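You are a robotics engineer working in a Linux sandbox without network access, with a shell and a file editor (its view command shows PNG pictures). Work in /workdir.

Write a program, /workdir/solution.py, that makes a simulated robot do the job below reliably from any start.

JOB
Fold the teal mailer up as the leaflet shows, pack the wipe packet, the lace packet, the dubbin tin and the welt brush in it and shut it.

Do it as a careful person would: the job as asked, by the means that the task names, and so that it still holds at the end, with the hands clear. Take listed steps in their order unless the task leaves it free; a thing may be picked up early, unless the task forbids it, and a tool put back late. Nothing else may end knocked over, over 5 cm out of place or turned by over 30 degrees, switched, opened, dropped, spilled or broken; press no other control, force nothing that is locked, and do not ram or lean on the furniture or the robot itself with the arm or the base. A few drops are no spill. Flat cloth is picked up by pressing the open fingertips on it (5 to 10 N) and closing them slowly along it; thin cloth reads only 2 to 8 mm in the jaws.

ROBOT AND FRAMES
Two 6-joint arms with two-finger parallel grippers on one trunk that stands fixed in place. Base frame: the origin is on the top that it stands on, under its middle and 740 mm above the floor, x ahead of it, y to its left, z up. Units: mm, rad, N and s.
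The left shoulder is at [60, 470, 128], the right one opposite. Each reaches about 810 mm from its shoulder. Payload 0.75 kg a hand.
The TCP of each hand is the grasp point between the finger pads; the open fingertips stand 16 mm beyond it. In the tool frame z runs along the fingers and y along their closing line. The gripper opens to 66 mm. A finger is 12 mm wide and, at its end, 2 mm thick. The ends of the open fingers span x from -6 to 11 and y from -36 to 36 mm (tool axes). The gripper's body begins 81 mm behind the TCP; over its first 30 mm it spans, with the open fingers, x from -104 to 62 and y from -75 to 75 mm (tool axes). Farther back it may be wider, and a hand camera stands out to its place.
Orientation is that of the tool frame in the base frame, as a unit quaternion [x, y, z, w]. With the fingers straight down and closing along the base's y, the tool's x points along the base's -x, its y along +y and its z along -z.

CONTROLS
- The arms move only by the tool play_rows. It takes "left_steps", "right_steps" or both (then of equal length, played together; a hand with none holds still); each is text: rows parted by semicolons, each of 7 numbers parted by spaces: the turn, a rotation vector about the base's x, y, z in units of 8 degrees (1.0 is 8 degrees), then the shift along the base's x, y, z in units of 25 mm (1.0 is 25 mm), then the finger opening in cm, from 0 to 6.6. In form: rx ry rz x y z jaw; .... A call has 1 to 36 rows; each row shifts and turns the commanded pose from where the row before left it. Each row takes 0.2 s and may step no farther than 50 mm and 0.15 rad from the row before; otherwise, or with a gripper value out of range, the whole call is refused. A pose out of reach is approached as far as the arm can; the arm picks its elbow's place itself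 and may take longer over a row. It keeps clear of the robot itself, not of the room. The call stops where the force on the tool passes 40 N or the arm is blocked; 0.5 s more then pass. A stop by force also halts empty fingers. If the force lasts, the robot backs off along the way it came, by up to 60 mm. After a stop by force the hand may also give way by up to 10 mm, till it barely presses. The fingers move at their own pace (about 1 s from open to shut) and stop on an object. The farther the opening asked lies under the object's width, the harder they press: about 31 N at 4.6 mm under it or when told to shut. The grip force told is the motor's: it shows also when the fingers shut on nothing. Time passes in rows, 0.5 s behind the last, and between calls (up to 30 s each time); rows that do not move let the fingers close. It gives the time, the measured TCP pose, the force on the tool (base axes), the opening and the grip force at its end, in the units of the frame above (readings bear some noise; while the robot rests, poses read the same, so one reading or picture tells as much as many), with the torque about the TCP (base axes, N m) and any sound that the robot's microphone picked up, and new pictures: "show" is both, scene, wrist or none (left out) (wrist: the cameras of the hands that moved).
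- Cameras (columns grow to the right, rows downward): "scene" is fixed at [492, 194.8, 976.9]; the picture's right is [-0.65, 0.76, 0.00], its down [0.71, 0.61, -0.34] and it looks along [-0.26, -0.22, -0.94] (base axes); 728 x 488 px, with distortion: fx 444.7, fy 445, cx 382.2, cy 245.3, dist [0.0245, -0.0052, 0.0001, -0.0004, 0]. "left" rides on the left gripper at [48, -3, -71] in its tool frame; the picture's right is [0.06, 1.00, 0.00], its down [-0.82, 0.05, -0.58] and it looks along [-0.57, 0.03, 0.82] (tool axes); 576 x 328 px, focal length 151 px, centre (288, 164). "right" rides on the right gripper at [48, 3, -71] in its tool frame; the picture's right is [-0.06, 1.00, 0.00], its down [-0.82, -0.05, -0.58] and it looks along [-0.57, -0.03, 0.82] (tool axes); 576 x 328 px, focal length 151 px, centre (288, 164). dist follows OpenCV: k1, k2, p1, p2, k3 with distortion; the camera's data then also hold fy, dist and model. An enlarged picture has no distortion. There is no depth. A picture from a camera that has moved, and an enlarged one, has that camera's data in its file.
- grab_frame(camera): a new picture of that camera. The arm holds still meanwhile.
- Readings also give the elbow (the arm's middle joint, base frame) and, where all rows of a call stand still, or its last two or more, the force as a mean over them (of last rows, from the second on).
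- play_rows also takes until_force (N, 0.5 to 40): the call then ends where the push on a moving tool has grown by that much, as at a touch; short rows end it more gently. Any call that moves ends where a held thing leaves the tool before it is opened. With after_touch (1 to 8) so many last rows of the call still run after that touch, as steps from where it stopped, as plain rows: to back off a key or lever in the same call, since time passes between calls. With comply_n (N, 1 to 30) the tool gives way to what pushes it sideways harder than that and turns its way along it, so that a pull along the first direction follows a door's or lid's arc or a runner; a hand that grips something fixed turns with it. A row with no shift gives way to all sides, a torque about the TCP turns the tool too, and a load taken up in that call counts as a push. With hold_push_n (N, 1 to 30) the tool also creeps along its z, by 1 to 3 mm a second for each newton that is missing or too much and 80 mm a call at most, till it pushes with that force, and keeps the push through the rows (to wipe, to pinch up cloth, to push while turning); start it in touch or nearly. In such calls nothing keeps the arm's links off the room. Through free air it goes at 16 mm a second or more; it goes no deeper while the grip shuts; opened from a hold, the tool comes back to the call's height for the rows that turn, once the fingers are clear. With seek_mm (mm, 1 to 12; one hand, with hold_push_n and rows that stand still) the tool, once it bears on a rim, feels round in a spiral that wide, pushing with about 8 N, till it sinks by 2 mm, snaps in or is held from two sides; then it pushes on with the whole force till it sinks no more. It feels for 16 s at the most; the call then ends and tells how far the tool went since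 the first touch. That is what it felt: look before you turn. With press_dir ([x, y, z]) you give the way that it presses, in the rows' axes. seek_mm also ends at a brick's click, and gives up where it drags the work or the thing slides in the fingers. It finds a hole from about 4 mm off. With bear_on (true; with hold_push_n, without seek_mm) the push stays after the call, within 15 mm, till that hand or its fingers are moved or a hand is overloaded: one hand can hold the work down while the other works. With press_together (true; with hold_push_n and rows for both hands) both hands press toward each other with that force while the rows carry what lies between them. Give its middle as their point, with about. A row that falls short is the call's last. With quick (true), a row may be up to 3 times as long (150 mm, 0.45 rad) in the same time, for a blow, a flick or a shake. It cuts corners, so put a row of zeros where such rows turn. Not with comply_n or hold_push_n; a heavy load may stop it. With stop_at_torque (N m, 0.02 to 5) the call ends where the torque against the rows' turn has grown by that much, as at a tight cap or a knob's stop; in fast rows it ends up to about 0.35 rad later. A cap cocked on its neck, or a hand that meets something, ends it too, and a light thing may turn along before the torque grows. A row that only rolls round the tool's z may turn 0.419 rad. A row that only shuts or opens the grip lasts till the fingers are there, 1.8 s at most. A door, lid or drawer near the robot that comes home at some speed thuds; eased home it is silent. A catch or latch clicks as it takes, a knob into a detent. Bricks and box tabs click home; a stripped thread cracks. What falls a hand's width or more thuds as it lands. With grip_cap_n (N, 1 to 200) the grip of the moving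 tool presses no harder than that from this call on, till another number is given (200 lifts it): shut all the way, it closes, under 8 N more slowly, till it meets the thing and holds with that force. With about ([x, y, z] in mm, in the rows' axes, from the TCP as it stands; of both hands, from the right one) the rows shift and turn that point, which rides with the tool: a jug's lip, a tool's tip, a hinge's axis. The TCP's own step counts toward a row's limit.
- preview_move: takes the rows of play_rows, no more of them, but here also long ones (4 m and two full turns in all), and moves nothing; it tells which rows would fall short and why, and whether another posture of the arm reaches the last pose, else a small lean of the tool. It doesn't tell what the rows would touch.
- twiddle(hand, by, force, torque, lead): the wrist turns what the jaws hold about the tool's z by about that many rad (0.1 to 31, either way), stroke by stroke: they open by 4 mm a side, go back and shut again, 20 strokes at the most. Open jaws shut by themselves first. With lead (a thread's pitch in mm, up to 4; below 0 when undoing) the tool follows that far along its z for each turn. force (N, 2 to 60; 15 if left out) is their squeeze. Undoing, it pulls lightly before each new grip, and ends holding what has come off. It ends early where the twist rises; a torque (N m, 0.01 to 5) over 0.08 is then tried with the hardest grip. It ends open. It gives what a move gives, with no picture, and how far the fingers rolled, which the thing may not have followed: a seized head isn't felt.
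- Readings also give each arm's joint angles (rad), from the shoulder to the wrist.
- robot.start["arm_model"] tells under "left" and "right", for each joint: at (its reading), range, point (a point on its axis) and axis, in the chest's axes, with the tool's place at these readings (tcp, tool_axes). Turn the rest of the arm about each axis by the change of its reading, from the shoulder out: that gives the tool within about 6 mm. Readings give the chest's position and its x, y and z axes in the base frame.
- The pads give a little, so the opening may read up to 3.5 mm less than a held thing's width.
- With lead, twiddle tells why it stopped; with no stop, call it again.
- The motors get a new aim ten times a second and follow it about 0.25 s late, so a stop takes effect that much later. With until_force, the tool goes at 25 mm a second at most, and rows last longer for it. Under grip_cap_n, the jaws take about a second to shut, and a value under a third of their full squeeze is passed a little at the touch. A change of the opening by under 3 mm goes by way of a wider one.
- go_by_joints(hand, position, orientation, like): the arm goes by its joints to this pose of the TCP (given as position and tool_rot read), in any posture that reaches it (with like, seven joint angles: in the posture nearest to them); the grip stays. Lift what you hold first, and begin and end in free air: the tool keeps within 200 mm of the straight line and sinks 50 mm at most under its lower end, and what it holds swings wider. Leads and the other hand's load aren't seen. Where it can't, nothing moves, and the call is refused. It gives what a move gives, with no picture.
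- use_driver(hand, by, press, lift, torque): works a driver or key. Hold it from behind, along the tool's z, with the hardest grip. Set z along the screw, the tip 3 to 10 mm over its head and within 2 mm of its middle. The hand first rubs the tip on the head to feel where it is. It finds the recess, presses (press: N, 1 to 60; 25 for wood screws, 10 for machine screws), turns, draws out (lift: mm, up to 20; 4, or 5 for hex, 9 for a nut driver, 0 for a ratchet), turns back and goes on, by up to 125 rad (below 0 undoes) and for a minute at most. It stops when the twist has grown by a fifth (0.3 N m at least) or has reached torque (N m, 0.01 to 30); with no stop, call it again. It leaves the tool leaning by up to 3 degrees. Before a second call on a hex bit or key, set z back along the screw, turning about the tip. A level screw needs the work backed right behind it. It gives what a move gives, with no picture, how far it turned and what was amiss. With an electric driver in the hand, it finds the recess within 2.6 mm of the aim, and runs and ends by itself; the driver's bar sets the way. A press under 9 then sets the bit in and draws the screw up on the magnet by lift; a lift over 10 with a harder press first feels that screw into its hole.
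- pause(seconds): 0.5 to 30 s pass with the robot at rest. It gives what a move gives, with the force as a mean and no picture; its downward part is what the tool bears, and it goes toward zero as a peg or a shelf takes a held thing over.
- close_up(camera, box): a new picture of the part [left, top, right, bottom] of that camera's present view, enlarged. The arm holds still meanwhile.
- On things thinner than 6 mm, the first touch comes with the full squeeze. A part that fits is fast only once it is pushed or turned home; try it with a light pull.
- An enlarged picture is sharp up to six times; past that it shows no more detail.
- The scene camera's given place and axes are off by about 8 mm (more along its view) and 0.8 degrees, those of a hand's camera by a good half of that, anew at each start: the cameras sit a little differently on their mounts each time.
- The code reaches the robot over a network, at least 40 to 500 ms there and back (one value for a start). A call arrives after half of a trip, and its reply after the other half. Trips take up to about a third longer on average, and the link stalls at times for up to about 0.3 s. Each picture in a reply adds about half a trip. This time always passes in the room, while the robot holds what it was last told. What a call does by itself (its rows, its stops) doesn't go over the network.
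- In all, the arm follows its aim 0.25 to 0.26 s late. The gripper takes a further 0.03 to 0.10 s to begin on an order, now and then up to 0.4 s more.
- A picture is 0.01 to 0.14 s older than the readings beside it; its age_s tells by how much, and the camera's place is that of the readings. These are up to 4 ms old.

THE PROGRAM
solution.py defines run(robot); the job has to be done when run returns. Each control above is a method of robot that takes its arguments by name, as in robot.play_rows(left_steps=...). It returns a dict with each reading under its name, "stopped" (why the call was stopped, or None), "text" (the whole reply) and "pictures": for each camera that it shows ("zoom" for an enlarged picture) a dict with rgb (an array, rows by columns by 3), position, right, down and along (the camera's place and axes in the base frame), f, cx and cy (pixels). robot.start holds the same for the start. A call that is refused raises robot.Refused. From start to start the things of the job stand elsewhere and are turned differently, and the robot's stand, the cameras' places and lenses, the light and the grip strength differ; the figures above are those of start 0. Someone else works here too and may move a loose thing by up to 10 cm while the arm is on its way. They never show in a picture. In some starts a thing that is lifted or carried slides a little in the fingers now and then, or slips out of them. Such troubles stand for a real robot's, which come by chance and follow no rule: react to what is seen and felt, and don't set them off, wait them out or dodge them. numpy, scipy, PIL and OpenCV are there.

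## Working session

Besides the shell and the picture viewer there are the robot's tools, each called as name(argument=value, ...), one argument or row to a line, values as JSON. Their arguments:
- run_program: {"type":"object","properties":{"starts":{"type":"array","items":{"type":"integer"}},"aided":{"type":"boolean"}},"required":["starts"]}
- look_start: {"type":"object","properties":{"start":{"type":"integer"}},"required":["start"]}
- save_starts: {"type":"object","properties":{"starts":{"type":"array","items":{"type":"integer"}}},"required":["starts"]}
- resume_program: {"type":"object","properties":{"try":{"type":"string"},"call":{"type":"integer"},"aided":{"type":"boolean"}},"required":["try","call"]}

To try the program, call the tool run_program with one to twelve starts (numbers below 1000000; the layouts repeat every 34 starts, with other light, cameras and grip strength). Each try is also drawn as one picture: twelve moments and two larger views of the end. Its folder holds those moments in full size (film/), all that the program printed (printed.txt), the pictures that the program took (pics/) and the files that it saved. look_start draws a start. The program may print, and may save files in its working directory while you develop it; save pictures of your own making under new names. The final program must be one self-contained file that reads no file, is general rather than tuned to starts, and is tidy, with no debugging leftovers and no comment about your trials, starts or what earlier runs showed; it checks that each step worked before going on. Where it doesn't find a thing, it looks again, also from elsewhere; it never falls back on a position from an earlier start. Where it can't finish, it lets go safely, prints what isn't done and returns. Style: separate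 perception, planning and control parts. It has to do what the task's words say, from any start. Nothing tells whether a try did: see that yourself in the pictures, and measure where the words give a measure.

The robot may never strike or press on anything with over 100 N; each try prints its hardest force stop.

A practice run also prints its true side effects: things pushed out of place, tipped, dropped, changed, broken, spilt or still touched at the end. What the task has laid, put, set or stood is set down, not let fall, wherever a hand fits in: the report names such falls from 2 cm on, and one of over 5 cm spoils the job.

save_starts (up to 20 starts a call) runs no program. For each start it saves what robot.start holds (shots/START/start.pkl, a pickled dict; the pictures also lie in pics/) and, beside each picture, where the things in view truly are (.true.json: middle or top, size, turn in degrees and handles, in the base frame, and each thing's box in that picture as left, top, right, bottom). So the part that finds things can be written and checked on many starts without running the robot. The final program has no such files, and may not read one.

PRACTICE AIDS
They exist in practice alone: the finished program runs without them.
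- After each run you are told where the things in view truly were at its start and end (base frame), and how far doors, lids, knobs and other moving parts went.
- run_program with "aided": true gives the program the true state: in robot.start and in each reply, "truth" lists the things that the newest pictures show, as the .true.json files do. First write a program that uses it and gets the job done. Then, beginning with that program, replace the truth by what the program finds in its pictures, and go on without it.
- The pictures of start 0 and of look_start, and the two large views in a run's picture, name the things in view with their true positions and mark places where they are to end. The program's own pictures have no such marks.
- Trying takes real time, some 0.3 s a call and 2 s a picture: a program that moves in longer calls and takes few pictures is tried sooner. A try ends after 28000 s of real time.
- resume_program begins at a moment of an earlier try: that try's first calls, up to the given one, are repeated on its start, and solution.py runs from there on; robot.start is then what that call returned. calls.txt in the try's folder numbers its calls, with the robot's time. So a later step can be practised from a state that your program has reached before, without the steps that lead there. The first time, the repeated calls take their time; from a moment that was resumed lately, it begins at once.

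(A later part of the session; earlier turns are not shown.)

```bash
cd /workdir && cat src/1_geometry.py src/2_model.py src/3_perception.py
```

```text
"""Fold a roll-end mailer from its flat blank, pack four things in it and shut it.

Parts: geometry, the mailer's model, perception, arm control, planning, and the job's steps.
Lengths are in mm, forces in N, crease angles in degrees, joint angles in rad.
"""
import re
from dataclasses import dataclass, replace
from functools import partial
from itertools import product

import cv2
import numpy as np
from scipy.spatial.transform import Rotation

# ======================================================================================
# Geometry
# ======================================================================================

LEFT, RIGHT = 1, -1
SIDES = (LEFT, RIGHT)
HAND = {LEFT: "left", RIGHT: "right"}
EX, EY, UP = np.eye(3)


class Trouble(Exception):
    """A step did not go as planned; it may be tried again."""


def expect(condition, complaint):
    if not condition:
        raise Trouble(complaint)


def sind(angle):
    return np.sin(np.radians(angle))


def cosd(angle):
    return np.cos(np.radians(angle))


def unit(v):
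    v = np.asarray(v, float)
    return v / np.maximum(np.linalg.norm(v, axis=-1, keepdims=True), 1e-9)


def turn(axis, angle):
    """The rotation by `angle` rad about a unit axis."""
    x, y, z = axis
    cross = np.array([[0, -z, y], [z, 0, -x], [-y, x, 0]])
    return np.eye(3) + np.sin(angle) * cross + (1 - np.cos(angle)) * cross @ cross


def rotvec(R):
    return Rotation.from_matrix(R).as_rotvec()


def pose(p=(0, 0, 0), R=np.eye(3)):
    T = np.eye(4)
    T[:3, :3], T[:3, 3] = R, p
    return T


def hinged(point, axis, angle):
    """The motion that turns by `angle` rad about the line through `point`."""
    R = turn(axis, angle)
    return pose(point - R @ point, R)


def planar(x, y, yaw):
    return pose([x, y, 0], turn(UP, yaw))


def yaw_of(T):
    return np.arctan2(T[1, 0], T[0, 0])


def twist(x):
    return pose(x[:3], turn(unit(x[3:6]), np.linalg.norm(x[3:6])))


def inverse(T):
    return pose(-T[:3, :3].T @ T[:3, 3], T[:3, :3].T)


def put(T, points):
    return np.asarray(points, float) @ T[:3, :3].T + T[:3, 3]


def blend(A, B, t):
    """The pose at the fraction t of the straight way from A to B."""
    spin = rotvec(B[:3, :3] @ A[:3, :3].T)
    return pose(A[:3, 3] + (B[:3, 3] - A[:3, 3]) * t, turn(unit(spin), np.linalg.norm(spin) * t) @ A[:3, :3])


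def frame(z, y):
    """Axes with the given z, and y as near to the given one as it can be."""
    z = unit(z)
    y = unit(y - z * np.dot(y, z))
    return np.c_[np.cross(y, z), y, z]


def robust_step(residuals, x, sigma, scale, weight=1.0):
    """One Gauss-Newton step that discounts residuals beyond `scale`; x has a zero-mean prior of width sigma.

    Returns the new x, the residuals there and the covariance of x.
    """
    r = residuals(x)
    J = np.array([(residuals(x + 0.01 * e) - r) / 0.01 for e in np.diag(sigma)]).T.reshape(len(r), len(x))
    step = np.zeros(len(x))
    for width in scale * np.array([3, 3, 1, 1, 1, 1]):
        w = weight / (1 + ((r + J @ step) / width) ** 2)
        information = J.T @ (J * w[:, None]) + np.eye(len(x))
        step = -np.linalg.solve(information, J.T @ (w * r) + x / sigma)
    return x + step * sigma, r + J @ step, np.linalg.inv(information) * np.outer(sigma, sigma)


# ======================================================================================
# The mailer's model
#
# Its frame lies under the middle of its floor: X runs toward the front wall, Y to the
# robot's left. A name that ends in + or - is the panel on the +Y or -Y side.
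# ======================================================================================

CARD = 3.0
FRONT, BACK, LID, TUCK = 59.0, -59.0, -120.4, -235.0  # X of the creases on the flat blank
EAR, OUTER, TOP, INNER, WING = 95.0, 98.2, 159.4, 166.1, 87.6  # Y of the creases on the + side
SIGN = {LEFT: "+", RIGHT: "-"}


@dataclass
class Panel:
    parent: str
    pivot: np.ndarray
    axis: np.ndarray
    outline: np.ndarray


def cut_blank():
    panels = {}

    def add(name, parent, pivot, axis, outline):
        panels[name] = Panel(parent, np.array([*pivot, CARD / 2]), axis, np.array(outline, float))

    def add_whole(name, parent, x, axis, half):
        add(name, parent, (x, 0), axis, half + [(a, -b) for a, b in half[::-1]])

    notch = [(119.7 - 11 * sind(a), 11 * cosd(a)) for a in (0, 30, 60, 89)]
    add_whole("floor", "", 0, EY, [(FRONT, OUTER), (BACK, OUTER)])
    add_whole("front", "floor", FRONT, -EY, [(FRONT, EAR), (119.7, EAR)] + notch)
    add_whole("back", "floor", BACK, EY, [(BACK, EAR), (LID, EAR)])
    add_whole("lid", "back", LID, EY, [(LID, WING), (TUCK, WING)])
    add_whole("tuck", "lid", TUCK, EY, [(TUCK, 82.3), (-268, 82.3), (-279, 79.4), (-287, 71.3), (-290, 60.3)])

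    def both_ends(half):
        return half + [(-a, b) for a, b in half[::-1]]

    ear = [(62.5, EAR), (118.2, EAR), (116, 124.8), (101.9, 149.4), (66.5, 149.4), (62.5, 145.4)]
    inner = [(56.4, INNER), (53.3, 224.4), (42, 224.4), (40, 226), (22, 226), (20, 224.4)]
    wing = [(-123.3, WING), (-228, WING), (-210, 138.6), (-171.3, 138.6), (-149, 125.5), (-135, 113), (-126, 100)]
    for side, sign in SIGN.items():
        for name, parent, y, outline in (
            ("front ear", "front", EAR, ear),
            ("back ear", "back", EAR, [(-a, b) for a, b in ear]),
            ("outer", "floor", OUTER, both_ends([(FRONT, OUTER), (60.4, 104), (60.4, TOP)])),
            ("top", "outer" + sign, TOP, both_ends([(56.4, TOP), (56.4, INNER)])),
            ("inner", "top" + sign, INNER, both_ends(inner)),
            ("wing", "lid", WING, wing),
        ):
            add(name + sign, parent, (0, side * y), side * EX, [(a, side * b) for a, b in outline])
    return panels


PANELS = cut_blank()
INDEX = {name: i for i, name in enumerate(PANELS)}


def fold(angles):
    """The placement of each panel, in the order of PANELS, for the given crease angles."""
    placed = np.tile(np.eye(4), (len(PANELS), 1, 1))
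    for i, (name, panel) in enumerate(PANELS.items()):
        if panel.parent:
            placed[i] = placed[INDEX[panel.parent]] @ hinged(panel.pivot, panel.axis, np.radians(angles.get(name, 0)))
    return placed


def outside(name, angles, X, Y):
    """Where the blank's point (X, Y) lies on the outer face of a panel, and the normal that points away from it."""
    T = fold(angles)[INDEX[name]]
    return put(T, [X, Y, 0]), -T[:3, 2]


def carried_by(names):
    """Which panels move with the creases of the named ones."""
    moved = set(names)
    for name, panel in PANELS.items():
        if panel.parent in moved:
            moved.add(name)
    return np.array([name in moved for name in PANELS])


def draw_blank():
    """The flat blank at 2 pixels a mm, each pixel holding its panel's index, or -1."""
    chart = np.full((1300, 1300), -1, np.int16)
    for i, panel in enumerate(PANELS.values()):
        cv2.fillPoly(chart, [np.int32(np.round((panel.outline * 2 + 650) * 16))], i, shift=4)
    return chart


CHART = draw_blank()


def panel_at(xy):
    cell = np.clip(xy * 2 + 650.5, 0, 1299).astype(int)
    return CHART[cell[..., 1], cell[..., 0]]


@dataclass
class Samples:
    """Points along the panels' outlines, on the flat blank."""

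    panel: np.ndarray
    xy: np.ndarray
    tangent: np.ndarray
    outward: np.ndarray
    crease: np.ndarray


def sample_outlines(step=4.0):
    rows = []
    for i, panel in enumerate(PANELS.values()):
        corners, following = panel.outline, np.roll(panel.outline, -1, 0)
        winding = np.sign((corners[:, 0] * following[:, 1] - corners[:, 1] * following[:, 0]).sum())
        for a, b in zip(corners, following):
            count, tangent = int(np.linalg.norm(b - a) / step), unit(b - a)
            outward = winding * np.array([tangent[1], -tangent[0]])
            for xy in a + (b - a) * (np.arange(count)[:, None] + 0.5) / max(count, 1):
                neighbour = panel_at(xy + outward)
                if neighbour < i or neighbour < 0:  # a crease is sampled once, with the panel that it carries
                    rows.append([i, *xy, *tangent, 0, *outward, 0, neighbour >= 0])
    rows = np.array(rows)
    return Samples(rows[:, 0].astype(int), rows[:, 1:3], rows[:, 3:6], rows[:, 6:9], rows[:, 9] > 0)


SAMPLES = sample_outlines()


# ======================================================================================
# Perception: pictures, and the mailer in them
# ======================================================================================

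TEAL = 0.13  # (green - red) / (green + red) above which a pixel is taken for the card
WOOD = -0.04  # and below which it is taken for the table


def tealness(rgb):
    return (rgb[..., 1] - rgb[..., 0]) / (rgb[..., 1] + rgb[..., 0] + 20)


def told_pose(picture):
    axes = np.c_[picture["right"], picture["down"], picture["along"]]
    return pose(picture["position"], Rotation.from_matrix(axes).as_matrix())


class View:
    """A picture, with its lens and its camera's pose in the base frame."""

    def __init__(self, picture, correction=np.eye(4)):
        self.image = cv2.GaussianBlur(picture["rgb"].astype(np.float32), (0, 0), 0.8)
        self.teal = tealness(self.image)
        self.size = np.array(self.teal.shape[::-1])
        self.f = picture["f"]
        self.focal = np.array([self.f, picture.get("fy", self.f)])
        self.centre = np.array([picture["cx"], picture["cy"]]) - 0.5
        self.distortion = picture.get("dist", (0, 0))
        self.pose = correction @ told_pose(picture)

    def project(self, points, camera=None):
        """The pixels and depths of points; `camera` is the camera's pose in their frame, if not the base frame."""
        camera = self.pose if camera is None else camera
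        seen = (points - camera[:3, 3]) @ camera[:3, :3]
        xy = seen[..., :2] / np.maximum(seen[..., 2:], 1e-3)
        r2 = np.minimum((xy**2).sum(-1, keepdims=True), 3)
        return xy * (1 + self.distortion[0] * r2 + self.distortion[1] * r2**2) * self.focal + self.centre, seen[..., 2]

    def shows(self, pixels, depths):
        return (depths > 20) & (pixels > 3).all(-1) & (pixels < self.size - 4).all(-1)


def look_up(image, pixels):
    """The image's values at a table of pixels; zero outside it."""
    return cv2.remap(image, pixels.astype(np.float32), None, cv2.INTER_LINEAR)


def card_distance(placed, eye, points):
    """For each panel and point, how far from the eye the line of sight meets that panel, in units of the point's own distance."""
    eyes = np.einsum("kji,kj->ki", placed[:, :3, :3], eye - placed[:, :3, 3])[:, None]
    rays = (points - eye) @ placed[:, :3, :3]
    own = np.arange(len(placed))[:, None]
    nearest = np.full(rays.shape[:2], np.inf)
    for face in (0.3, CARD - 0.3):
        t = (face - eyes[..., 2]) / np.where(rays[..., 2] == 0, 1e-9, rays[..., 2])
        met = (t > 0) & (panel_at(eyes[..., :2] + rays[..., :2] * t[..., None]) == own)
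        nearest = np.minimum(nearest, np.where(met, t, np.inf))
    return nearest


class Edges:
    """Where a picture should change from the card's teal to the table or to the card's brown cut.

    `margin` is how far, in mm, no other panel may lie beyond an edge against the table.
    """

    def __init__(self, view, camera, placed, margin=1.5, panels=None):
        eye = camera[:3, 3]
        chosen = np.flatnonzero(np.ones(len(SAMPLES.panel)) if panels is None else panels[SAMPLES.panel])
        self.panel, crease = SAMPLES.panel[chosen], SAMPLES.crease[chosen]
        axes = placed[self.panel, :3, :3]
        upper = ((eye - placed[self.panel, :3, 3]) * axes[:, :, 2]).sum(1) > CARD / 2
        self.local = np.c_[SAMPLES.xy[chosen], np.where(crease, CARD / 2, upper * CARD), np.ones(len(chosen))]
        points = self.place(placed)
        ray = unit(points - eye)
        tangent, outward = (np.einsum("nij,nj->ni", axes, v[chosen]) for v in (SAMPLES.tangent, SAMPLES.outward))
        across = unit(np.cross(ray, tangent))
        facing = (across * outward).sum(1)
        across *= np.where(facing < 0, -1, 1)[:, None]
        cut = np.maximum(0, -(outward * ray).sum(1)) * CARD * ~crease
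        self.bulge = crease * CARD / 2

        distance = np.linalg.norm(points - eye, axis=1)
        met = card_distance(placed, eye, points + across * (self.bulge - 0.6)[:, None])
        met[self.panel, np.arange(len(chosen))] = np.inf
        visible = (1 - met.min(0)) * distance < 2.5
        clear = np.ones(len(chosen), bool)
        for gap in np.arange(1.5, margin + 0.1, 3):
            clear &= np.isinf(card_distance(placed, eye, points + across * (self.bulge + cut + gap)[:, None])).all(0)

        self.pixel, depth = view.project(points, camera)
        self.scale = view.f / np.maximum(depth, 1)  # pixels a mm
        along = view.project(points + tangent, camera)[0] - self.pixel
        self.normal = unit(np.c_[-along[:, 1], along[:, 0]])
        self.normal *= np.sign((self.normal * (view.project(points + across, camera)[0] - self.pixel)).sum(1))[:, None]
        self.clear = clear
        self.keep(visible & view.shows(self.pixel, depth) & (clear | (cut * self.scale > 1.2)))

    def keep(self, which):
        for name, value in vars(self).items():
            setattr(self, name, value[which])

    def place(self, placed):
        return np.einsum("nij,nj->ni", placed[self.panel, :3], self.local)

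    def profiles(self, image, offsets):
        """The image across each edge, at offsets in pixels."""
        steps = offsets + (self.bulge * self.scale)[:, None]
        return look_up(image, self.pixel[:, None] + self.normal[:, None] * steps[..., None])

    def match(self, view, reach):
        """Keep the edges that the picture shows within `reach` mm, and note where it does."""
        if not len(self.panel):
            self.found = self.pixel
            return
        limit = np.clip(reach * self.scale, 2.5, 70)[:, None]
        offsets = np.arange(-int(limit.max()) - 4, int(limit.max()) + 5)
        colours = self.profiles(view.image, offsets)
        teal, excess = tealness(colours), colours[..., 1] - colours[..., 0]

        def shifted(table, by):
            return np.roll(table, -by, 1)

        drop = shifted(excess, -1) - shifted(excess, 1)
        beyond = np.minimum.reduce([shifted(teal, by) for by in (1, 2, 3, 4)])
        good = (shifted(teal, -2) > TEAL) & (beyond < np.minimum(shifted(teal, -2) - 0.12, WOOD if reach > 2.6 else 0.15))
        good &= (drop >= shifted(drop, -1)) & (drop >= shifted(drop, 1)) & (drop > 4) & (np.abs(offsets) <= limit)
        merit = np.where(good, np.sqrt(np.abs(drop)) * (1.5 - np.abs(offsets) / limit), 0)
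        rows, best = np.arange(len(merit)), np.clip(merit.argmax(1), 1, len(offsets) - 2)
        before, peak, after = (drop[rows, best + by] for by in (-1, 0, 1))
        fraction = np.clip((before - after) / np.minimum(2 * (before - 2 * peak + after), -1e-6), -0.5, 0.5)
        self.found = self.pixel + self.normal * (offsets[best] + fraction)[:, None]
        self.keep(merit[rows, best] > 0)

    def misfit(self, view, camera, placed):
        return ((view.project(self.place(placed), camera)[0] - self.found) * self.normal).sum(1) / self.scale

    def support(self, view):
        """How many of the edges the picture bears out, less those that it gainsays."""
        if not len(self.panel):
            return 0.0
        teal = self.profiles(view.teal, np.maximum(self.scale, 0.8)[:, None] * np.arange(-4, 4.1))
        inner, outer = teal[:, :5].max(1), teal[:, 3:].min(1)
        seen = (inner > TEAL) & (outer < np.minimum(inner - 0.12, 0.15)) & (teal[:, :5].argmax(1) <= teal[:, 3:].argmin(1) + 3)
        return float(seen.sum() - (inner < WOOD).sum() - 0.5 * (~seen & (outer > TEAL)).sum())


@dataclass
class Fit:
    x: np.ndarray
    covariance: np.ndarray
    inliers: int


def fit_model(views, state, sigma, reach, panels=None):
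    """Fit parameters, with a zero-mean prior of width sigma, to edges that lie up to `reach` mm off.

    state(x) gives the views' cameras in the mailer's frame, and the crease angles.
    """
    sigma = np.asarray(sigma, float)
    x = np.zeros(len(sigma))
    for span in [r for r in (30, 25, 18, 12, 8, 5, 3, 2, 1.5) if r <= reach]:
        cameras, angles = state(x)
        edges = [Edges(view, camera, fold(angles), 5 if span > 2.6 else 1.5, panels) for view, camera in zip(views, cameras)]
        for view, found in zip(views, edges):
            found.match(view, span)

        def residuals(x):
            cameras, angles = state(x)
            placed = fold(angles)
            return np.concatenate([e.misfit(v, c, placed) for v, c, e in zip(views, cameras, edges)])

        x, misfit, covariance = robust_step(residuals, x, sigma, span / 5, 0.25 / max(span / 5, 0.5) ** 2)
    return Fit(x, covariance, int((np.abs(misfit) < 0.7).sum()))


def fit_camera(view, place, ahead, sigma, reach):
    """Fit a view's camera pose to the flat blank at `place`, turning it about a point `ahead` mm before it.

    Returns the pose of that point's frame as fitted, and the fit.
    """
    about = pose([0, 0, ahead])
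    start = inverse(place) @ view.pose @ about
    fit = fit_model([view], lambda x: ([start @ twist(x) @ inverse(about)], {}), sigma, reach)
    return place @ start @ twist(fit.x), fit


class Mailer:
    """What is known of the mailer: its place on the table and its crease angles."""

    def __init__(self, place=np.eye(4)):
        self.place = place
        self.angles = {name: 0.0 for name in PANELS}

    def search(self, view, span, yaw_span):
        """Find the mailer in one view, up to `span` mm and `yaw_span` degrees from its supposed place."""
        placed = fold(self.angles)
        for step, yaw_step in ((12, 5), (4, 1.5)):
            camera = inverse(self.place) @ view.pose
            ground = np.stack(np.meshgrid(np.arange(-330, 170, 10), np.arange(-270, 271, 10), [1.5]), -1).reshape(-1, 3)
            met = card_distance(placed, camera[:3, 3], ground).min(0)
            on = np.isfinite(met)
            shape = on.reshape(55, 50).astype(np.uint8)
            around = (cv2.dilate(shape, np.ones((7, 7))) > shape).ravel()
            points = np.r_[camera[:3, 3] + (ground[on] - camera[:3, 3]) * met[on, None], ground[around]]
            weights = np.r_[np.ones(on.sum()), -np.ones(around.sum())]
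            card = np.float32(view.teal > TEAL) - np.float32(view.teal < WOOD)
            offsets = np.arange(-span, span + 1, step)
            shifts = np.stack(np.meshgrid(offsets, offsets, [0]), -1).reshape(-1, 3)
            options = []
            for yaw in yaw_of(self.place) + np.radians(np.arange(-yaw_span, yaw_span + 0.1, yaw_step)):
                turned = planar(*self.place[:2, 3], yaw)
                score = look_up(card, view.project(put(turned, points) + shifts[:, None])[0]) @ weights
                options.append((score.max(), pose(shifts[score.argmax()]) @ turned))
            score, self.place = max(options, key=lambda option: option[0])
            span, yaw_span = step, yaw_step
        return score / len(weights)

    def refine(self, views, reach, slack, panels=None):
        """Fit the place, and the angles named in `slack` (with how many degrees each may be off)."""

        def state(x):
            angles = dict(self.angles, **{name: self.angles[name] + d for name, d in zip(slack, x[3:])})
            return [inverse(self.place @ planar(*x[:3])) @ view.pose for view in views], angles

        fit = fit_model(views, state, [10, 10, 0.08, *slack.values()], reach, panels)
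        self.angles = state(fit.x)[1]
        self.place = self.place @ planar(*fit.x[:3])
        return fit

    def edges(self, views, angles, panels=None):
        placed = fold(angles)
        return [Edges(view, inverse(self.place) @ view.pose, placed, panels=panels) for view in views]

    def choose(self, views, options):
        """Adopt that one of the options, each giving the angles of some creases, which the views bear out best."""
        panels = carried_by(options[0])

        def support(angles):
            return sum(edges.support(view) for view, edges in zip(views, self.edges(views, angles, panels)))

        self.angles = max((dict(self.angles, **option) for option in options), key=support)

    def agreement(self, views, panels=None):
        """The share of its edges that the views bear out, less the share that they gainsay."""
        edges = self.edges(views, self.angles, panels)
        return sum(e.support(view) for view, e in zip(views, edges)) / (1 + sum(len(e.panel) for e in edges))
```

```bash
cd /workdir && cat src/4_things.py src/5_control.py
```

```text
# ======================================================================================
# Perception: the things to be packed
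# ======================================================================================

# Colours as log(red / green), log(blue / green) and log(green), each less the table's: (mean, tolerance).
TABLE = (0, 0, -0.1), (0.1, 0.1, 0.5)
PALE = (-0.23, 0.18, 0.7), (0.1, 0.1, 0.42)
YELLOW = (-0.08, -0.75, 0.45), (0.18, 0.45, 0.45)
RED = (0.8, 0.08, -0.8), (0.55, 0.25, 0.8)
LIGHT_WOOD = (-0.04, -0.07, 0.42), (0.08, 0.08, 0.24)
TEAL_INK = (-0.85, 0.24, 0.1), (0.45, 0.2, 0.8)


@dataclass
class Thing:
    """A thing's make, and the frame under its middle, with X along its length."""

    name: str
    size: tuple
    colour: tuple
    trim: tuple = None  # the colour of its stripe or rim
    round: bool = False
    place: np.ndarray = None

    def outline(self, margin=0.0):
        corners = np.array([[1, 1, 0], [-1, 1, 0], [-1, -1, 0], [1, -1, 0]])
        return put(self.place, corners * (np.array(self.size) / 2 + margin))

    def frames(self):
        """The frames in which it looks the same as in its own."""
        return [self.place @ planar(0, 0, yaw) for yaw in np.radians(np.arange(0, 360, 15 if self.round else 180))]

    def zones(self, yaw, step):
        """Its top's plain part, its trim and the ring around it, as masks of `step` mm a cell."""
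        half = np.array(self.size[:2]) / 2
        cells = np.arange(-(np.hypot(*half) // step) - 4, np.hypot(*half) // step + 4.5) * step
        uv = np.stack(np.meshgrid(cells, cells), -1) @ turn(UP, yaw)[:2, :2]
        out = np.linalg.norm(uv, axis=-1) - half[0] if self.round else (np.abs(uv) - half).max(-1)
        top = np.clip(0.5 - out / step, 0, 1)
        trim = top * np.clip(0.5 + (out + 5 if self.round else uv[..., 1] - 0.6 * half[1]) / step, 0, 1) * bool(self.trim)
        return top - trim, trim, np.clip(0.5 - (out - 3 * step - 2) / step, 0, 1) - top


def things_to_pack():
    return [
        Thing("wipe packet", (70, 48, 17), PALE, TEAL_INK),
        Thing("lace packet", (75, 40, 17), YELLOW, TEAL_INK),
        Thing("dubbin tin", (55, 55, 18), PALE, RED, round=True),
        Thing("welt brush", (80, 26, 20), LIGHT_WOOD),
    ]


def log_colours(rgb):
    red, green, blue = np.moveaxis(np.log(rgb + 8), -1, 0)
    return np.stack([red - green, blue - green, green], -1)


def likeness(colours, colour, shaded=False):
    mean, tolerance = colour
    gaps = (colours - mean) / tolerance / [1, 1, 4 if shaded else 1]
    return np.exp(-((gaps**2).sum(-1) ** 2) / 2).astype(np.float32)


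def from_above(view, low, high, height, step):
    """The level plane at a height as the view shows it, in colours less the table's; also the cells' places."""
    cells = np.stack(np.meshgrid(*(np.arange(a, b, step) for a, b in zip(low, high)), [height]), -1)[:, :, 0]
    pixels, depths = view.project(cells)
    blur = max(0.3 * step * view.f / max(np.median(depths), 100), 0.3)
    colours = log_colours(look_up(cv2.GaussianBlur(view.image, (0, 0), blur), pixels))
    colours[~view.shows(pixels, depths)] = 9
    everywhere = log_colours(view.image[::4, ::4]).reshape(-1, 3)
    wood = everywhere[(everywhere[:, 0] > 0.15) & (everywhere[:, 1] < -0.1)]
    if len(wood):
        colours -= np.median(wood, axis=0)
    table = likeness(colours, TABLE)
    window = (int(130 / step),) * 2
    colours[..., 2] -= cv2.blur(table * colours[..., 2], window) / (cv2.blur(table, window) + 0.02)
    return colours, cells


def spot(thing, view, low, high, box, ground=0.0):
    """Where between the corners low and high a view shows the thing: how well it does, and the place.

    It is sought on the table around the mailer's floor at `box`, or inside if the height of its ground is given.
    """
    yaws = np.arange(0, 1 if thing.round else 360 if thing.trim else 180, 12.0)
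    for step, yaw_step in ((3.0, 3), (1.5, 1), (0.75, 0)):
        colours, cells = from_above(view, np.subtract(low, 70), np.add(high, 70), ground + thing.size[2], step)
        plain, trimmed = (likeness(colours, colour, ground > 0) for colour in (thing.colour, thing.trim or thing.colour))
        beyond = (np.abs(put(inverse(box), cells)[..., :2]) - [FRONT, OUTER]).max(-1)
        behind_mast = (cells[..., 0] < -40) & (np.abs(cells[..., 1]) < 200)
        on_table = (cv2.blur(likeness(colours, TABLE), (int(120 / step),) * 2) > 0.2) & (beyond > 20) & ~behind_mast
        allowed = (beyond < -10 if ground else on_table) & (cells[..., :2] >= low).all(-1) & (cells[..., :2] <= high).all(-1)
        options = []
        for yaw in yaws:
            body, trim, ring = (zone / max(zone.sum(), 1) for zone in thing.zones(np.radians(yaw), step))
            score = cv2.filter2D(plain, -1, body - ring)
            if thing.trim:
                score *= np.sqrt(np.abs(cv2.filter2D(trimmed, -1, trim)))
            best = np.unravel_index(np.where(allowed, score, -1).argmax(), score.shape)
            options.append((score[best] * allowed[best], *cells[best][:2], yaw))
        score, x, y, yaw = max(options)
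        low, high = np.array([x, y]) - 2 * step, np.array([x, y]) + 2 * step
        yaws = [0] if thing.round else yaw + yaw_step * np.arange(-3, 4)
    return score, pose([0, 0, ground]) @ planar(x, y, np.radians(yaw))
# ======================================================================================
# Control: the arms' kinematics, and moving their soft joints
# ======================================================================================

UPPER_ARM, FOREARM, WRIST, ELBOW_BEND = 305.85, 300.0, 199.7, 1.3748
FLANGE = np.array([[0, 0, 1.0], [0, 1, 0], [-1, 0, 0]])
LOWEST = np.array([-3.03, -1.79, 0.06, -3.03, -1.81, -3.03])
HIGHEST = np.array([3.03, 1.2, 3.08, 3.03, 2.18, 3.03])
EASY = np.array([0.9, 0.3, 1.2, 0, 1.6, 0])  # of an arm's postures, the one nearest to this is taken
STIFFNESS = np.array([45, 265, 227, 25, 70, 10.0])  # N m a rad
PLAY = np.array([3.5, 10.5, 8.5, 4, 4.5, 3]) / 1000  # how far friction holds each joint back
ELBOW_ROOM = 548  # how far to either side an elbow may go: a wall can stand right beside the arm
TIP = np.array([0, 0, 16.0])  # the fingertips in the tool frame
# How far off the joints' zeros, the arm's foot and the camera's mount may be.
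ERROR_SIGMA = np.r_[0.008, 0.01, 0.01, [0.03] * 3, [2] * 3, [0.01] * 3, 4, 4, 5, [0.008] * 3]


def shoulder(side):
    return np.array([60, 470 * side, 128.0])


def chain(side, q):
    """The tool's pose, and a point on each joint's axis with its direction."""
    waist = turn(UP, -side * q[0])
    elbow = shoulder(side) + waist @ turn(EY, q[1] - ELBOW_BEND) @ EX * UPPER_ARM
    forearm = waist @ turn(EY, q[1] + q[2] - np.pi / 2)
    wrist = elbow + forearm[:, 0] * FOREARM
    rolled = forearm @ turn(EX, -side * q[3])
    bent = rolled @ turn(EY, q[4])
    R = bent @ turn(EX, -side * q[5]) @ FLANGE
    points = np.array([shoulder(side), shoulder(side), elbow, wrist, wrist, wrist])
    axes = np.array([-side * UP, waist[:, 1], waist[:, 1], -side * forearm[:, 0], rolled[:, 1], -side * bent[:, 0]])
    return pose(wrist + R[:, 2] * WRIST, R), points, axes


def solve_joints(side, T, near):
    """The joint angles nearest to `near` that give the tool pose T, or None where it is too far."""
    wrist = T[:3, 3] - T[:3, 2] * WRIST - shoulder(side)
    span = np.linalg.norm(wrist)
    if span > UPPER_ARM + FOREARM - 0.5:
        return None
    heading, rise = np.arctan2(wrist[1], wrist[0]), np.arctan2(wrist[2], np.hypot(*wrist[:2]))
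    upper = rise + np.arccos((UPPER_ARM**2 + span**2 - FOREARM**2) / (2 * UPPER_ARM * span))
    lower = rise - np.arccos((FOREARM**2 + span**2 - UPPER_ARM**2) / (2 * FOREARM * span))
    W = (turn(UP, heading) @ turn(EY, -lower)).T @ T[:3, :3] @ FLANGE.T
    postures = []
    for s in (1, -1):
        roll, twirl = np.arctan2(s * W[1, 0], -s * W[2, 0]), np.arctan2(s * W[0, 1], s * W[0, 2])
        bend = s * np.arccos(np.clip(W[0, 0], -1, 1))
        q = np.array([-side * heading, ELBOW_BEND - upper, np.pi / 2 - ELBOW_BEND + upper - lower, -side * roll, bend, -side * twirl])
        q[[3, 5]] += 2 * np.pi * np.round((near - q)[[3, 5]] / (2 * np.pi))
        postures.append(q)
    return min(postures, key=lambda q: np.abs(q - near) @ [1, 1, 1, 1, 3, 1])


def tool_at(tip, z, y, finger=0.0):
    """The tool pose that puts the point `finger` mm along y from between the fingertips at `tip`."""
    R = frame(z, y)
    return pose(np.asarray(tip, float) - R @ (TIP + finger * EY), R)


@dataclass
class Way:
    """One goal of a hand; what is None stays as it is."""

    pose: np.ndarray = None
    jaw: float = None
    push: np.ndarray = (0, 0, 0)  # the force that the hand is to exert there
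    finger: float = 0.0  # where along the tool's y that force acts
    speed: float = None
    swing: bool = False  # straight through the joints' angles, not through space
    rows: int = 0  # the least number of rows; if given, the jaws go gradually too


class Arm:
    """One arm: its readings, its calibration, and what it has been told."""

    def __init__(self, side, reply):
        self.side, self.name = side, HAND[side]
        self.errors = np.zeros(len(ERROR_SIGMA))
        self.read(reply)
        self.rest_here()
        self.jaw = min(self.width, 66)
        self.mount = inverse(self.reading) @ told_pose(reply["pictures"][self.name])

    def read(self, reply):
        self.reading = pose(reply[self.name + "_position"], Rotation.from_quat(reply[self.name + "_tool_rot"]).as_matrix())
        self.q = np.delete(np.array(reply[self.name + "_joint angles"], float), 2)
        finer = solve_joints(self.side, self.reading, self.q)
        if finer is not None and np.abs(finer - self.q).max() < 0.02:
            self.q = finer
        self.width = reply[self.name + "_gripper_width"]

    def rest_here(self):
        """Take the measured pose for the commanded one, as the robot does after a stop."""
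        self.command, self.goal = self.reading, self.true()
        self.aim = self.loaded = self.q
        self.lead, self.trim, self.push = np.zeros(6), np.zeros(6), np.zeros(4)
        self.adrift = True  # rows then count from a pose that is only roughly known

    def foot(self, errors):
        origin = pose(shoulder(self.side) * [1, 1, 0])
        return origin @ twist(errors[6:12]) @ inverse(origin)

    def true(self, q=None, errors=None):
        """Where the tool truly is at these joint readings."""
        errors = self.errors if errors is None else errors
        return self.foot(errors) @ chain(self.side, (self.q if q is None else q) + errors[:6])[0]

    def camera(self, q=None, errors=None):
        errors = self.errors if errors is None else errors
        return self.true(q, errors) @ self.mount @ twist(errors[12:])

    def tip(self):
        return put(self.true(), TIP)

    def lag(self):
        return put(self.goal, TIP) - self.tip()

    def miss(self):
        tips = TIP + np.outer([0.5, -0.5], EY) * self.jaw
        return np.linalg.norm(put(self.true(), tips) - put(self.goal, tips), axis=1).max()

    def posture(self, T, near=EASY):
        """The joint readings at which the tool truly has the pose T, or None."""
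        q = solve_joints(self.side, inverse(self.foot(self.errors)) @ T, near)
        if q is not None:
            q = q - self.errors[:6]
            elbow = shoulder(self.side)[1] * self.side - UPPER_ARM * np.cos(q[1] - ELBOW_BEND) * np.sin(q[0])
            if (q > LOWEST).all() and (q < HIGHEST).all() and elbow < ELBOW_ROOM:
                return q
        return None

    def reach(self, T, near=EASY):
        q = self.posture(T, near)
        if q is None:
            raise Trouble(f"the {self.name} hand cannot reach {np.round(T[:3, 3])}")
        return q

    def path(self, start, q0, end, swing):
        """The joint angles as a function of the fraction of the way."""
        if swing:
            q1 = self.reach(end)
            return lambda t: q0 + (q1 - q0) * t
        guides = [q0]
        for t in np.arange(1, 9) / 8:
            guides.append(self.reach(blend(start, end, t), guides[-1]))
        return lambda t: self.reach(blend(start, end, t), guides[round(t * 8)])

    def command_for(self, q, push, jaw):
        """Command the pose at which the soft joints stand at q against gravity, friction and the push.

        Returns the step from the previous command, in the units of a row.
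        """
        T, points, axes = chain(self.side, q)
        loaded = q + np.cross(axes, put(T, TIP + push[3] * EY) - points) @ push[:3] / 1000 / STIFFNESS

        def leverage(arm):
            return -np.cross(axes, arm)[:, 2]

        sag = (leverage(points[3] - points) * [0, 22, 27, 0, 0, 0] + leverage(points[2] - points) * [0, 28, 0, 0, 0, 0]) / 1e6
        sag += leverage(T[:3, 2]) * [0, 3, 4, 9, 2, 0] / 1e3
        self.lead = np.clip(self.lead + (loaded - self.loaded) / 0.0015, -1, 1)
        before, self.command = self.command, chain(self.side, loaded - sag + self.trim + self.lead * PLAY)[0]
        self.aim, self.loaded, self.push, self.jaw, self.goal = q, loaded, push, jaw, self.true(q)
        spin = rotvec(self.command[:3, :3] @ before[:3, :3].T)
        return np.r_[np.degrees(spin) / 8, (self.command[:3, 3] - before[:3, 3]) / 25]


class Rig:
    """Both arms and the cameras."""

    def __init__(self, robot):
        self.robot = robot
        self.arm = {side: Arm(side, robot.start) for side in SIDES}
        self.lens = {name: View(picture) for name, picture in robot.start["pictures"].items()}
        self.scene_correction = np.eye(4)
        self.clicks = 0

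    def take(self, reply):
        for arm in self.arm.values():
            arm.read(reply)
        self.clicks += str(reply.get("heard", "")).count("click")
        return reply

    def wait(self, seconds):
        self.take(self.robot.pause(seconds=seconds))

    def view(self, side=None, points=None):
        """A picture by a hand's camera, or by the scene camera; if points are given, enlarged to just hold them."""
        name = HAND.get(side, "scene")
        lens = self.lens[name]
        camera = self.arm[side].camera() if side else self.scene_correction @ lens.pose
        if points is None:
            view = View(self.robot.grab_frame(camera=name)["pictures"][name], self.scene_correction)
        else:
            pixels = np.clip(lens.project(points, camera)[0], 0, lens.size)
            half = max(np.ptp(pixels, axis=0) / lens.size) / 2
            half = np.clip(half, 0.1, 0.48) * lens.size
            middle = np.clip((pixels.min(0) + pixels.max(0)) / 2, half, lens.size - half)
            box = [int(v) for v in np.r_[middle - half, middle + half]]
            view = View(self.robot.close_up(camera=name, box=box)["pictures"]["zoom"], self.scene_correction)
        if side:
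            told = self.arm[side].reading @ self.arm[side].mount
            view.pose = camera @ inverse(told) @ inverse(self.scene_correction) @ view.pose
        return view

    def anchor(self, side, command, like):
        """Give an arm its commanded pose outright, which it reaches by its joints."""
        try:
            self.take(self.robot.go_by_joints(
                hand=HAND[side],
                position=command[:3, 3].tolist(),
                orientation=Rotation.from_matrix(command[:3, :3]).as_quat().tolist(),
                like=np.insert(like, 2, 0).tolist(),
            ))
        except self.robot.Refused as refusal:
            self.give_up(str(refusal))

    def give_up(self, why):
        for arm in self.arm.values():
            arm.rest_here()
        raise Trouble(why)

    def jump(self, side, q):
        """Send an arm to these joint angles, even through its wrist's stretched posture."""
        arm = self.arm[side]
        arm.trim = np.zeros(6)
        arm.command_for(q, np.zeros(4), arm.jaw)
        self.anchor(side, arm.command, q)
        arm.adrift = False

    def move(self, ways, speed=150, spin=0.65, hold=0, **options):
        """Lead each hand through its list of ways, the lists in step; `hold` rows of rest follow."""
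        for side, (first, *_) in ways.items():
            if first.swing:
                arm = self.arm[side]
                q = arm.reach(first.pose)
                if arm.adrift or q[4] * arm.aim[4] < 0.1:
                    self.jump(side, q)
        last = {side: (self.arm[side].goal, self.arm[side].aim, self.arm[side].push, self.arm[side].jaw) for side in ways}
        rows = {side: [] for side in ways}
        for i in range(max(map(len, ways.values()))):
            legs, count = {}, 1
            for side, sequence in ways.items():
                way, arm = sequence[min(i, len(sequence) - 1)], self.arm[side]
                start, q0, push0, jaw0 = last[side]
                end, jaw = start if way.pose is None else way.pose, jaw0 if way.jaw is None else way.jaw
                path, push = arm.path(start, q0, end, way.swing), np.r_[way.push, way.finger]
                if way.swing:
                    arm.trim = arm.trim * 0.4
                poses = [chain(side, path(t))[0] for t in np.linspace(0, 1, 9)]
                steps = [inverse(a) @ b for a, b in zip(poses, poses[1:])]
                seconds = 8 * max(max(np.linalg.norm(s[:3, 3]) / (way.speed or speed), np.linalg.norm(rotvec(s[:3, :3])) / spin) for s in steps)
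                count = max(count, way.rows, int(np.ceil(seconds / 0.2 - 1e-6)))
                legs[side] = (path, push0, push, jaw0 if way.rows else jaw, jaw)
                last[side] = (end, path(1), push, jaw)
            for side, (path, push0, push, jaw0, jaw) in legs.items():
                rows[side] += [(path(t), push0 + (push - push0) * t, jaw0 + (jaw - jaw0) * t) for t in np.arange(1, count + 1) / count]
        self.play({side: r + r[-1:] * hold for side, r in rows.items()}, **options)

    def play(self, rows, **options):
        """Play rows of (joint angles, push, jaw opening); raises Trouble if the robot stops short."""
        commands = [{side: arm.command for side, arm in self.arm.items()}]
        text = {side: [] for side in rows}
        for row in zip(*rows.values()):
            steps = {side: self.arm[side].command_for(*goal) for side, goal in zip(rows, row)}
            parts = 1 + int(max(max(np.linalg.norm(s[:3]) / 1.05, np.linalg.norm(s[3:]) / 1.95) for s in steps.values()))
            for side, step in steps.items():
                jaw = np.clip(self.arm[side].jaw / 10, 0, 6.6)
                text[side] += [" ".join(f"{v:.4f}" for v in (*step / parts, jaw))] * parts
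            before = commands[-1]
            commands += [{side: blend(before[side], arm.command, (i + 1) / parts) for side, arm in self.arm.items()} for i in range(parts)]
        done = 0
        while done < len(commands) - 1:
            call = {HAND[side] + "_steps": ";".join(lines[done:done + 36]) for side, lines in text.items()}
            reply = self.take(self.robot.play_rows(**call, **options, show="none"))
            lost = re.search(r"row (\d+) \((\w+) hand\): the held thing left", reply["stopped"] or "")
            short = [str(reply[key]) for key in reply if "out of reach" in key]
            if lost and any(arm.name == lost[2] and arm.jaw > 0 for arm in self.arm.values()):
                # Card has only slid along fingers that were not meant to hold it: take both commands up again.
                done += int(lost[1])
                for side in sorted(SIDES, key=lambda side: side in rows):
                    self.anchor(side, commands[done][side], self.arm[side].q)
            elif reply["stopped"] or short:
                self.give_up(reply["stopped"] or short[0])
            else:
                done += 36

    def settle(self, sides, within=0.7):
        """In free air: work the joints through their friction until the fingertips stand where they should."""
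        for _ in range(4):
            off = [self.arm[side] for side in sides if self.arm[side].miss() > within]
            if not off:
                return
            for arm in off:
                error = arm.aim - arm.q
                far, along = np.abs(error) > 0.0007, arm.lead * np.sign(error) > 0.9
                arm.trim = arm.trim + np.clip(error, -0.015, 0.015) * far * np.where(along, 1, 0.3)
                arm.lead = np.where(far, np.sign(error), arm.lead)
            self.play({arm.side: [(arm.aim, arm.push, arm.jaw)] for arm in off})

    def follow(self, side, ways, within=3.0, tries=3, down=None):
        """Lead the fingertips through the ways against a load that is learnt from how far they trail.

        Only the arm's soft directions need that: round its waist, and upright unless `down` fixes that push.
        """
        arm = self.arm[side]
        for way in ways:
            for _ in range(tries):
                radial = (arm.tip() - shoulder(side)) * [1, 1, 0]
                sideways = np.cross(UP, unit(radial))
                give = radial @ radial / 1000 / STIFFNESS[0]  # mm a newton
                across = np.clip(arm.push[:3] @ sideways + arm.lag() @ sideways / give, -9, 9)
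                upward = np.clip(arm.push[2] + 0.7 * arm.lag()[2], -12, 12) if down is None else -down
                self.move({side: [replace(way, push=across * sideways + upward * UP, rows=2)]})
                if np.hypot(arm.lag() @ sideways, arm.lag()[2] * (down is None)) < within:
                    break
```

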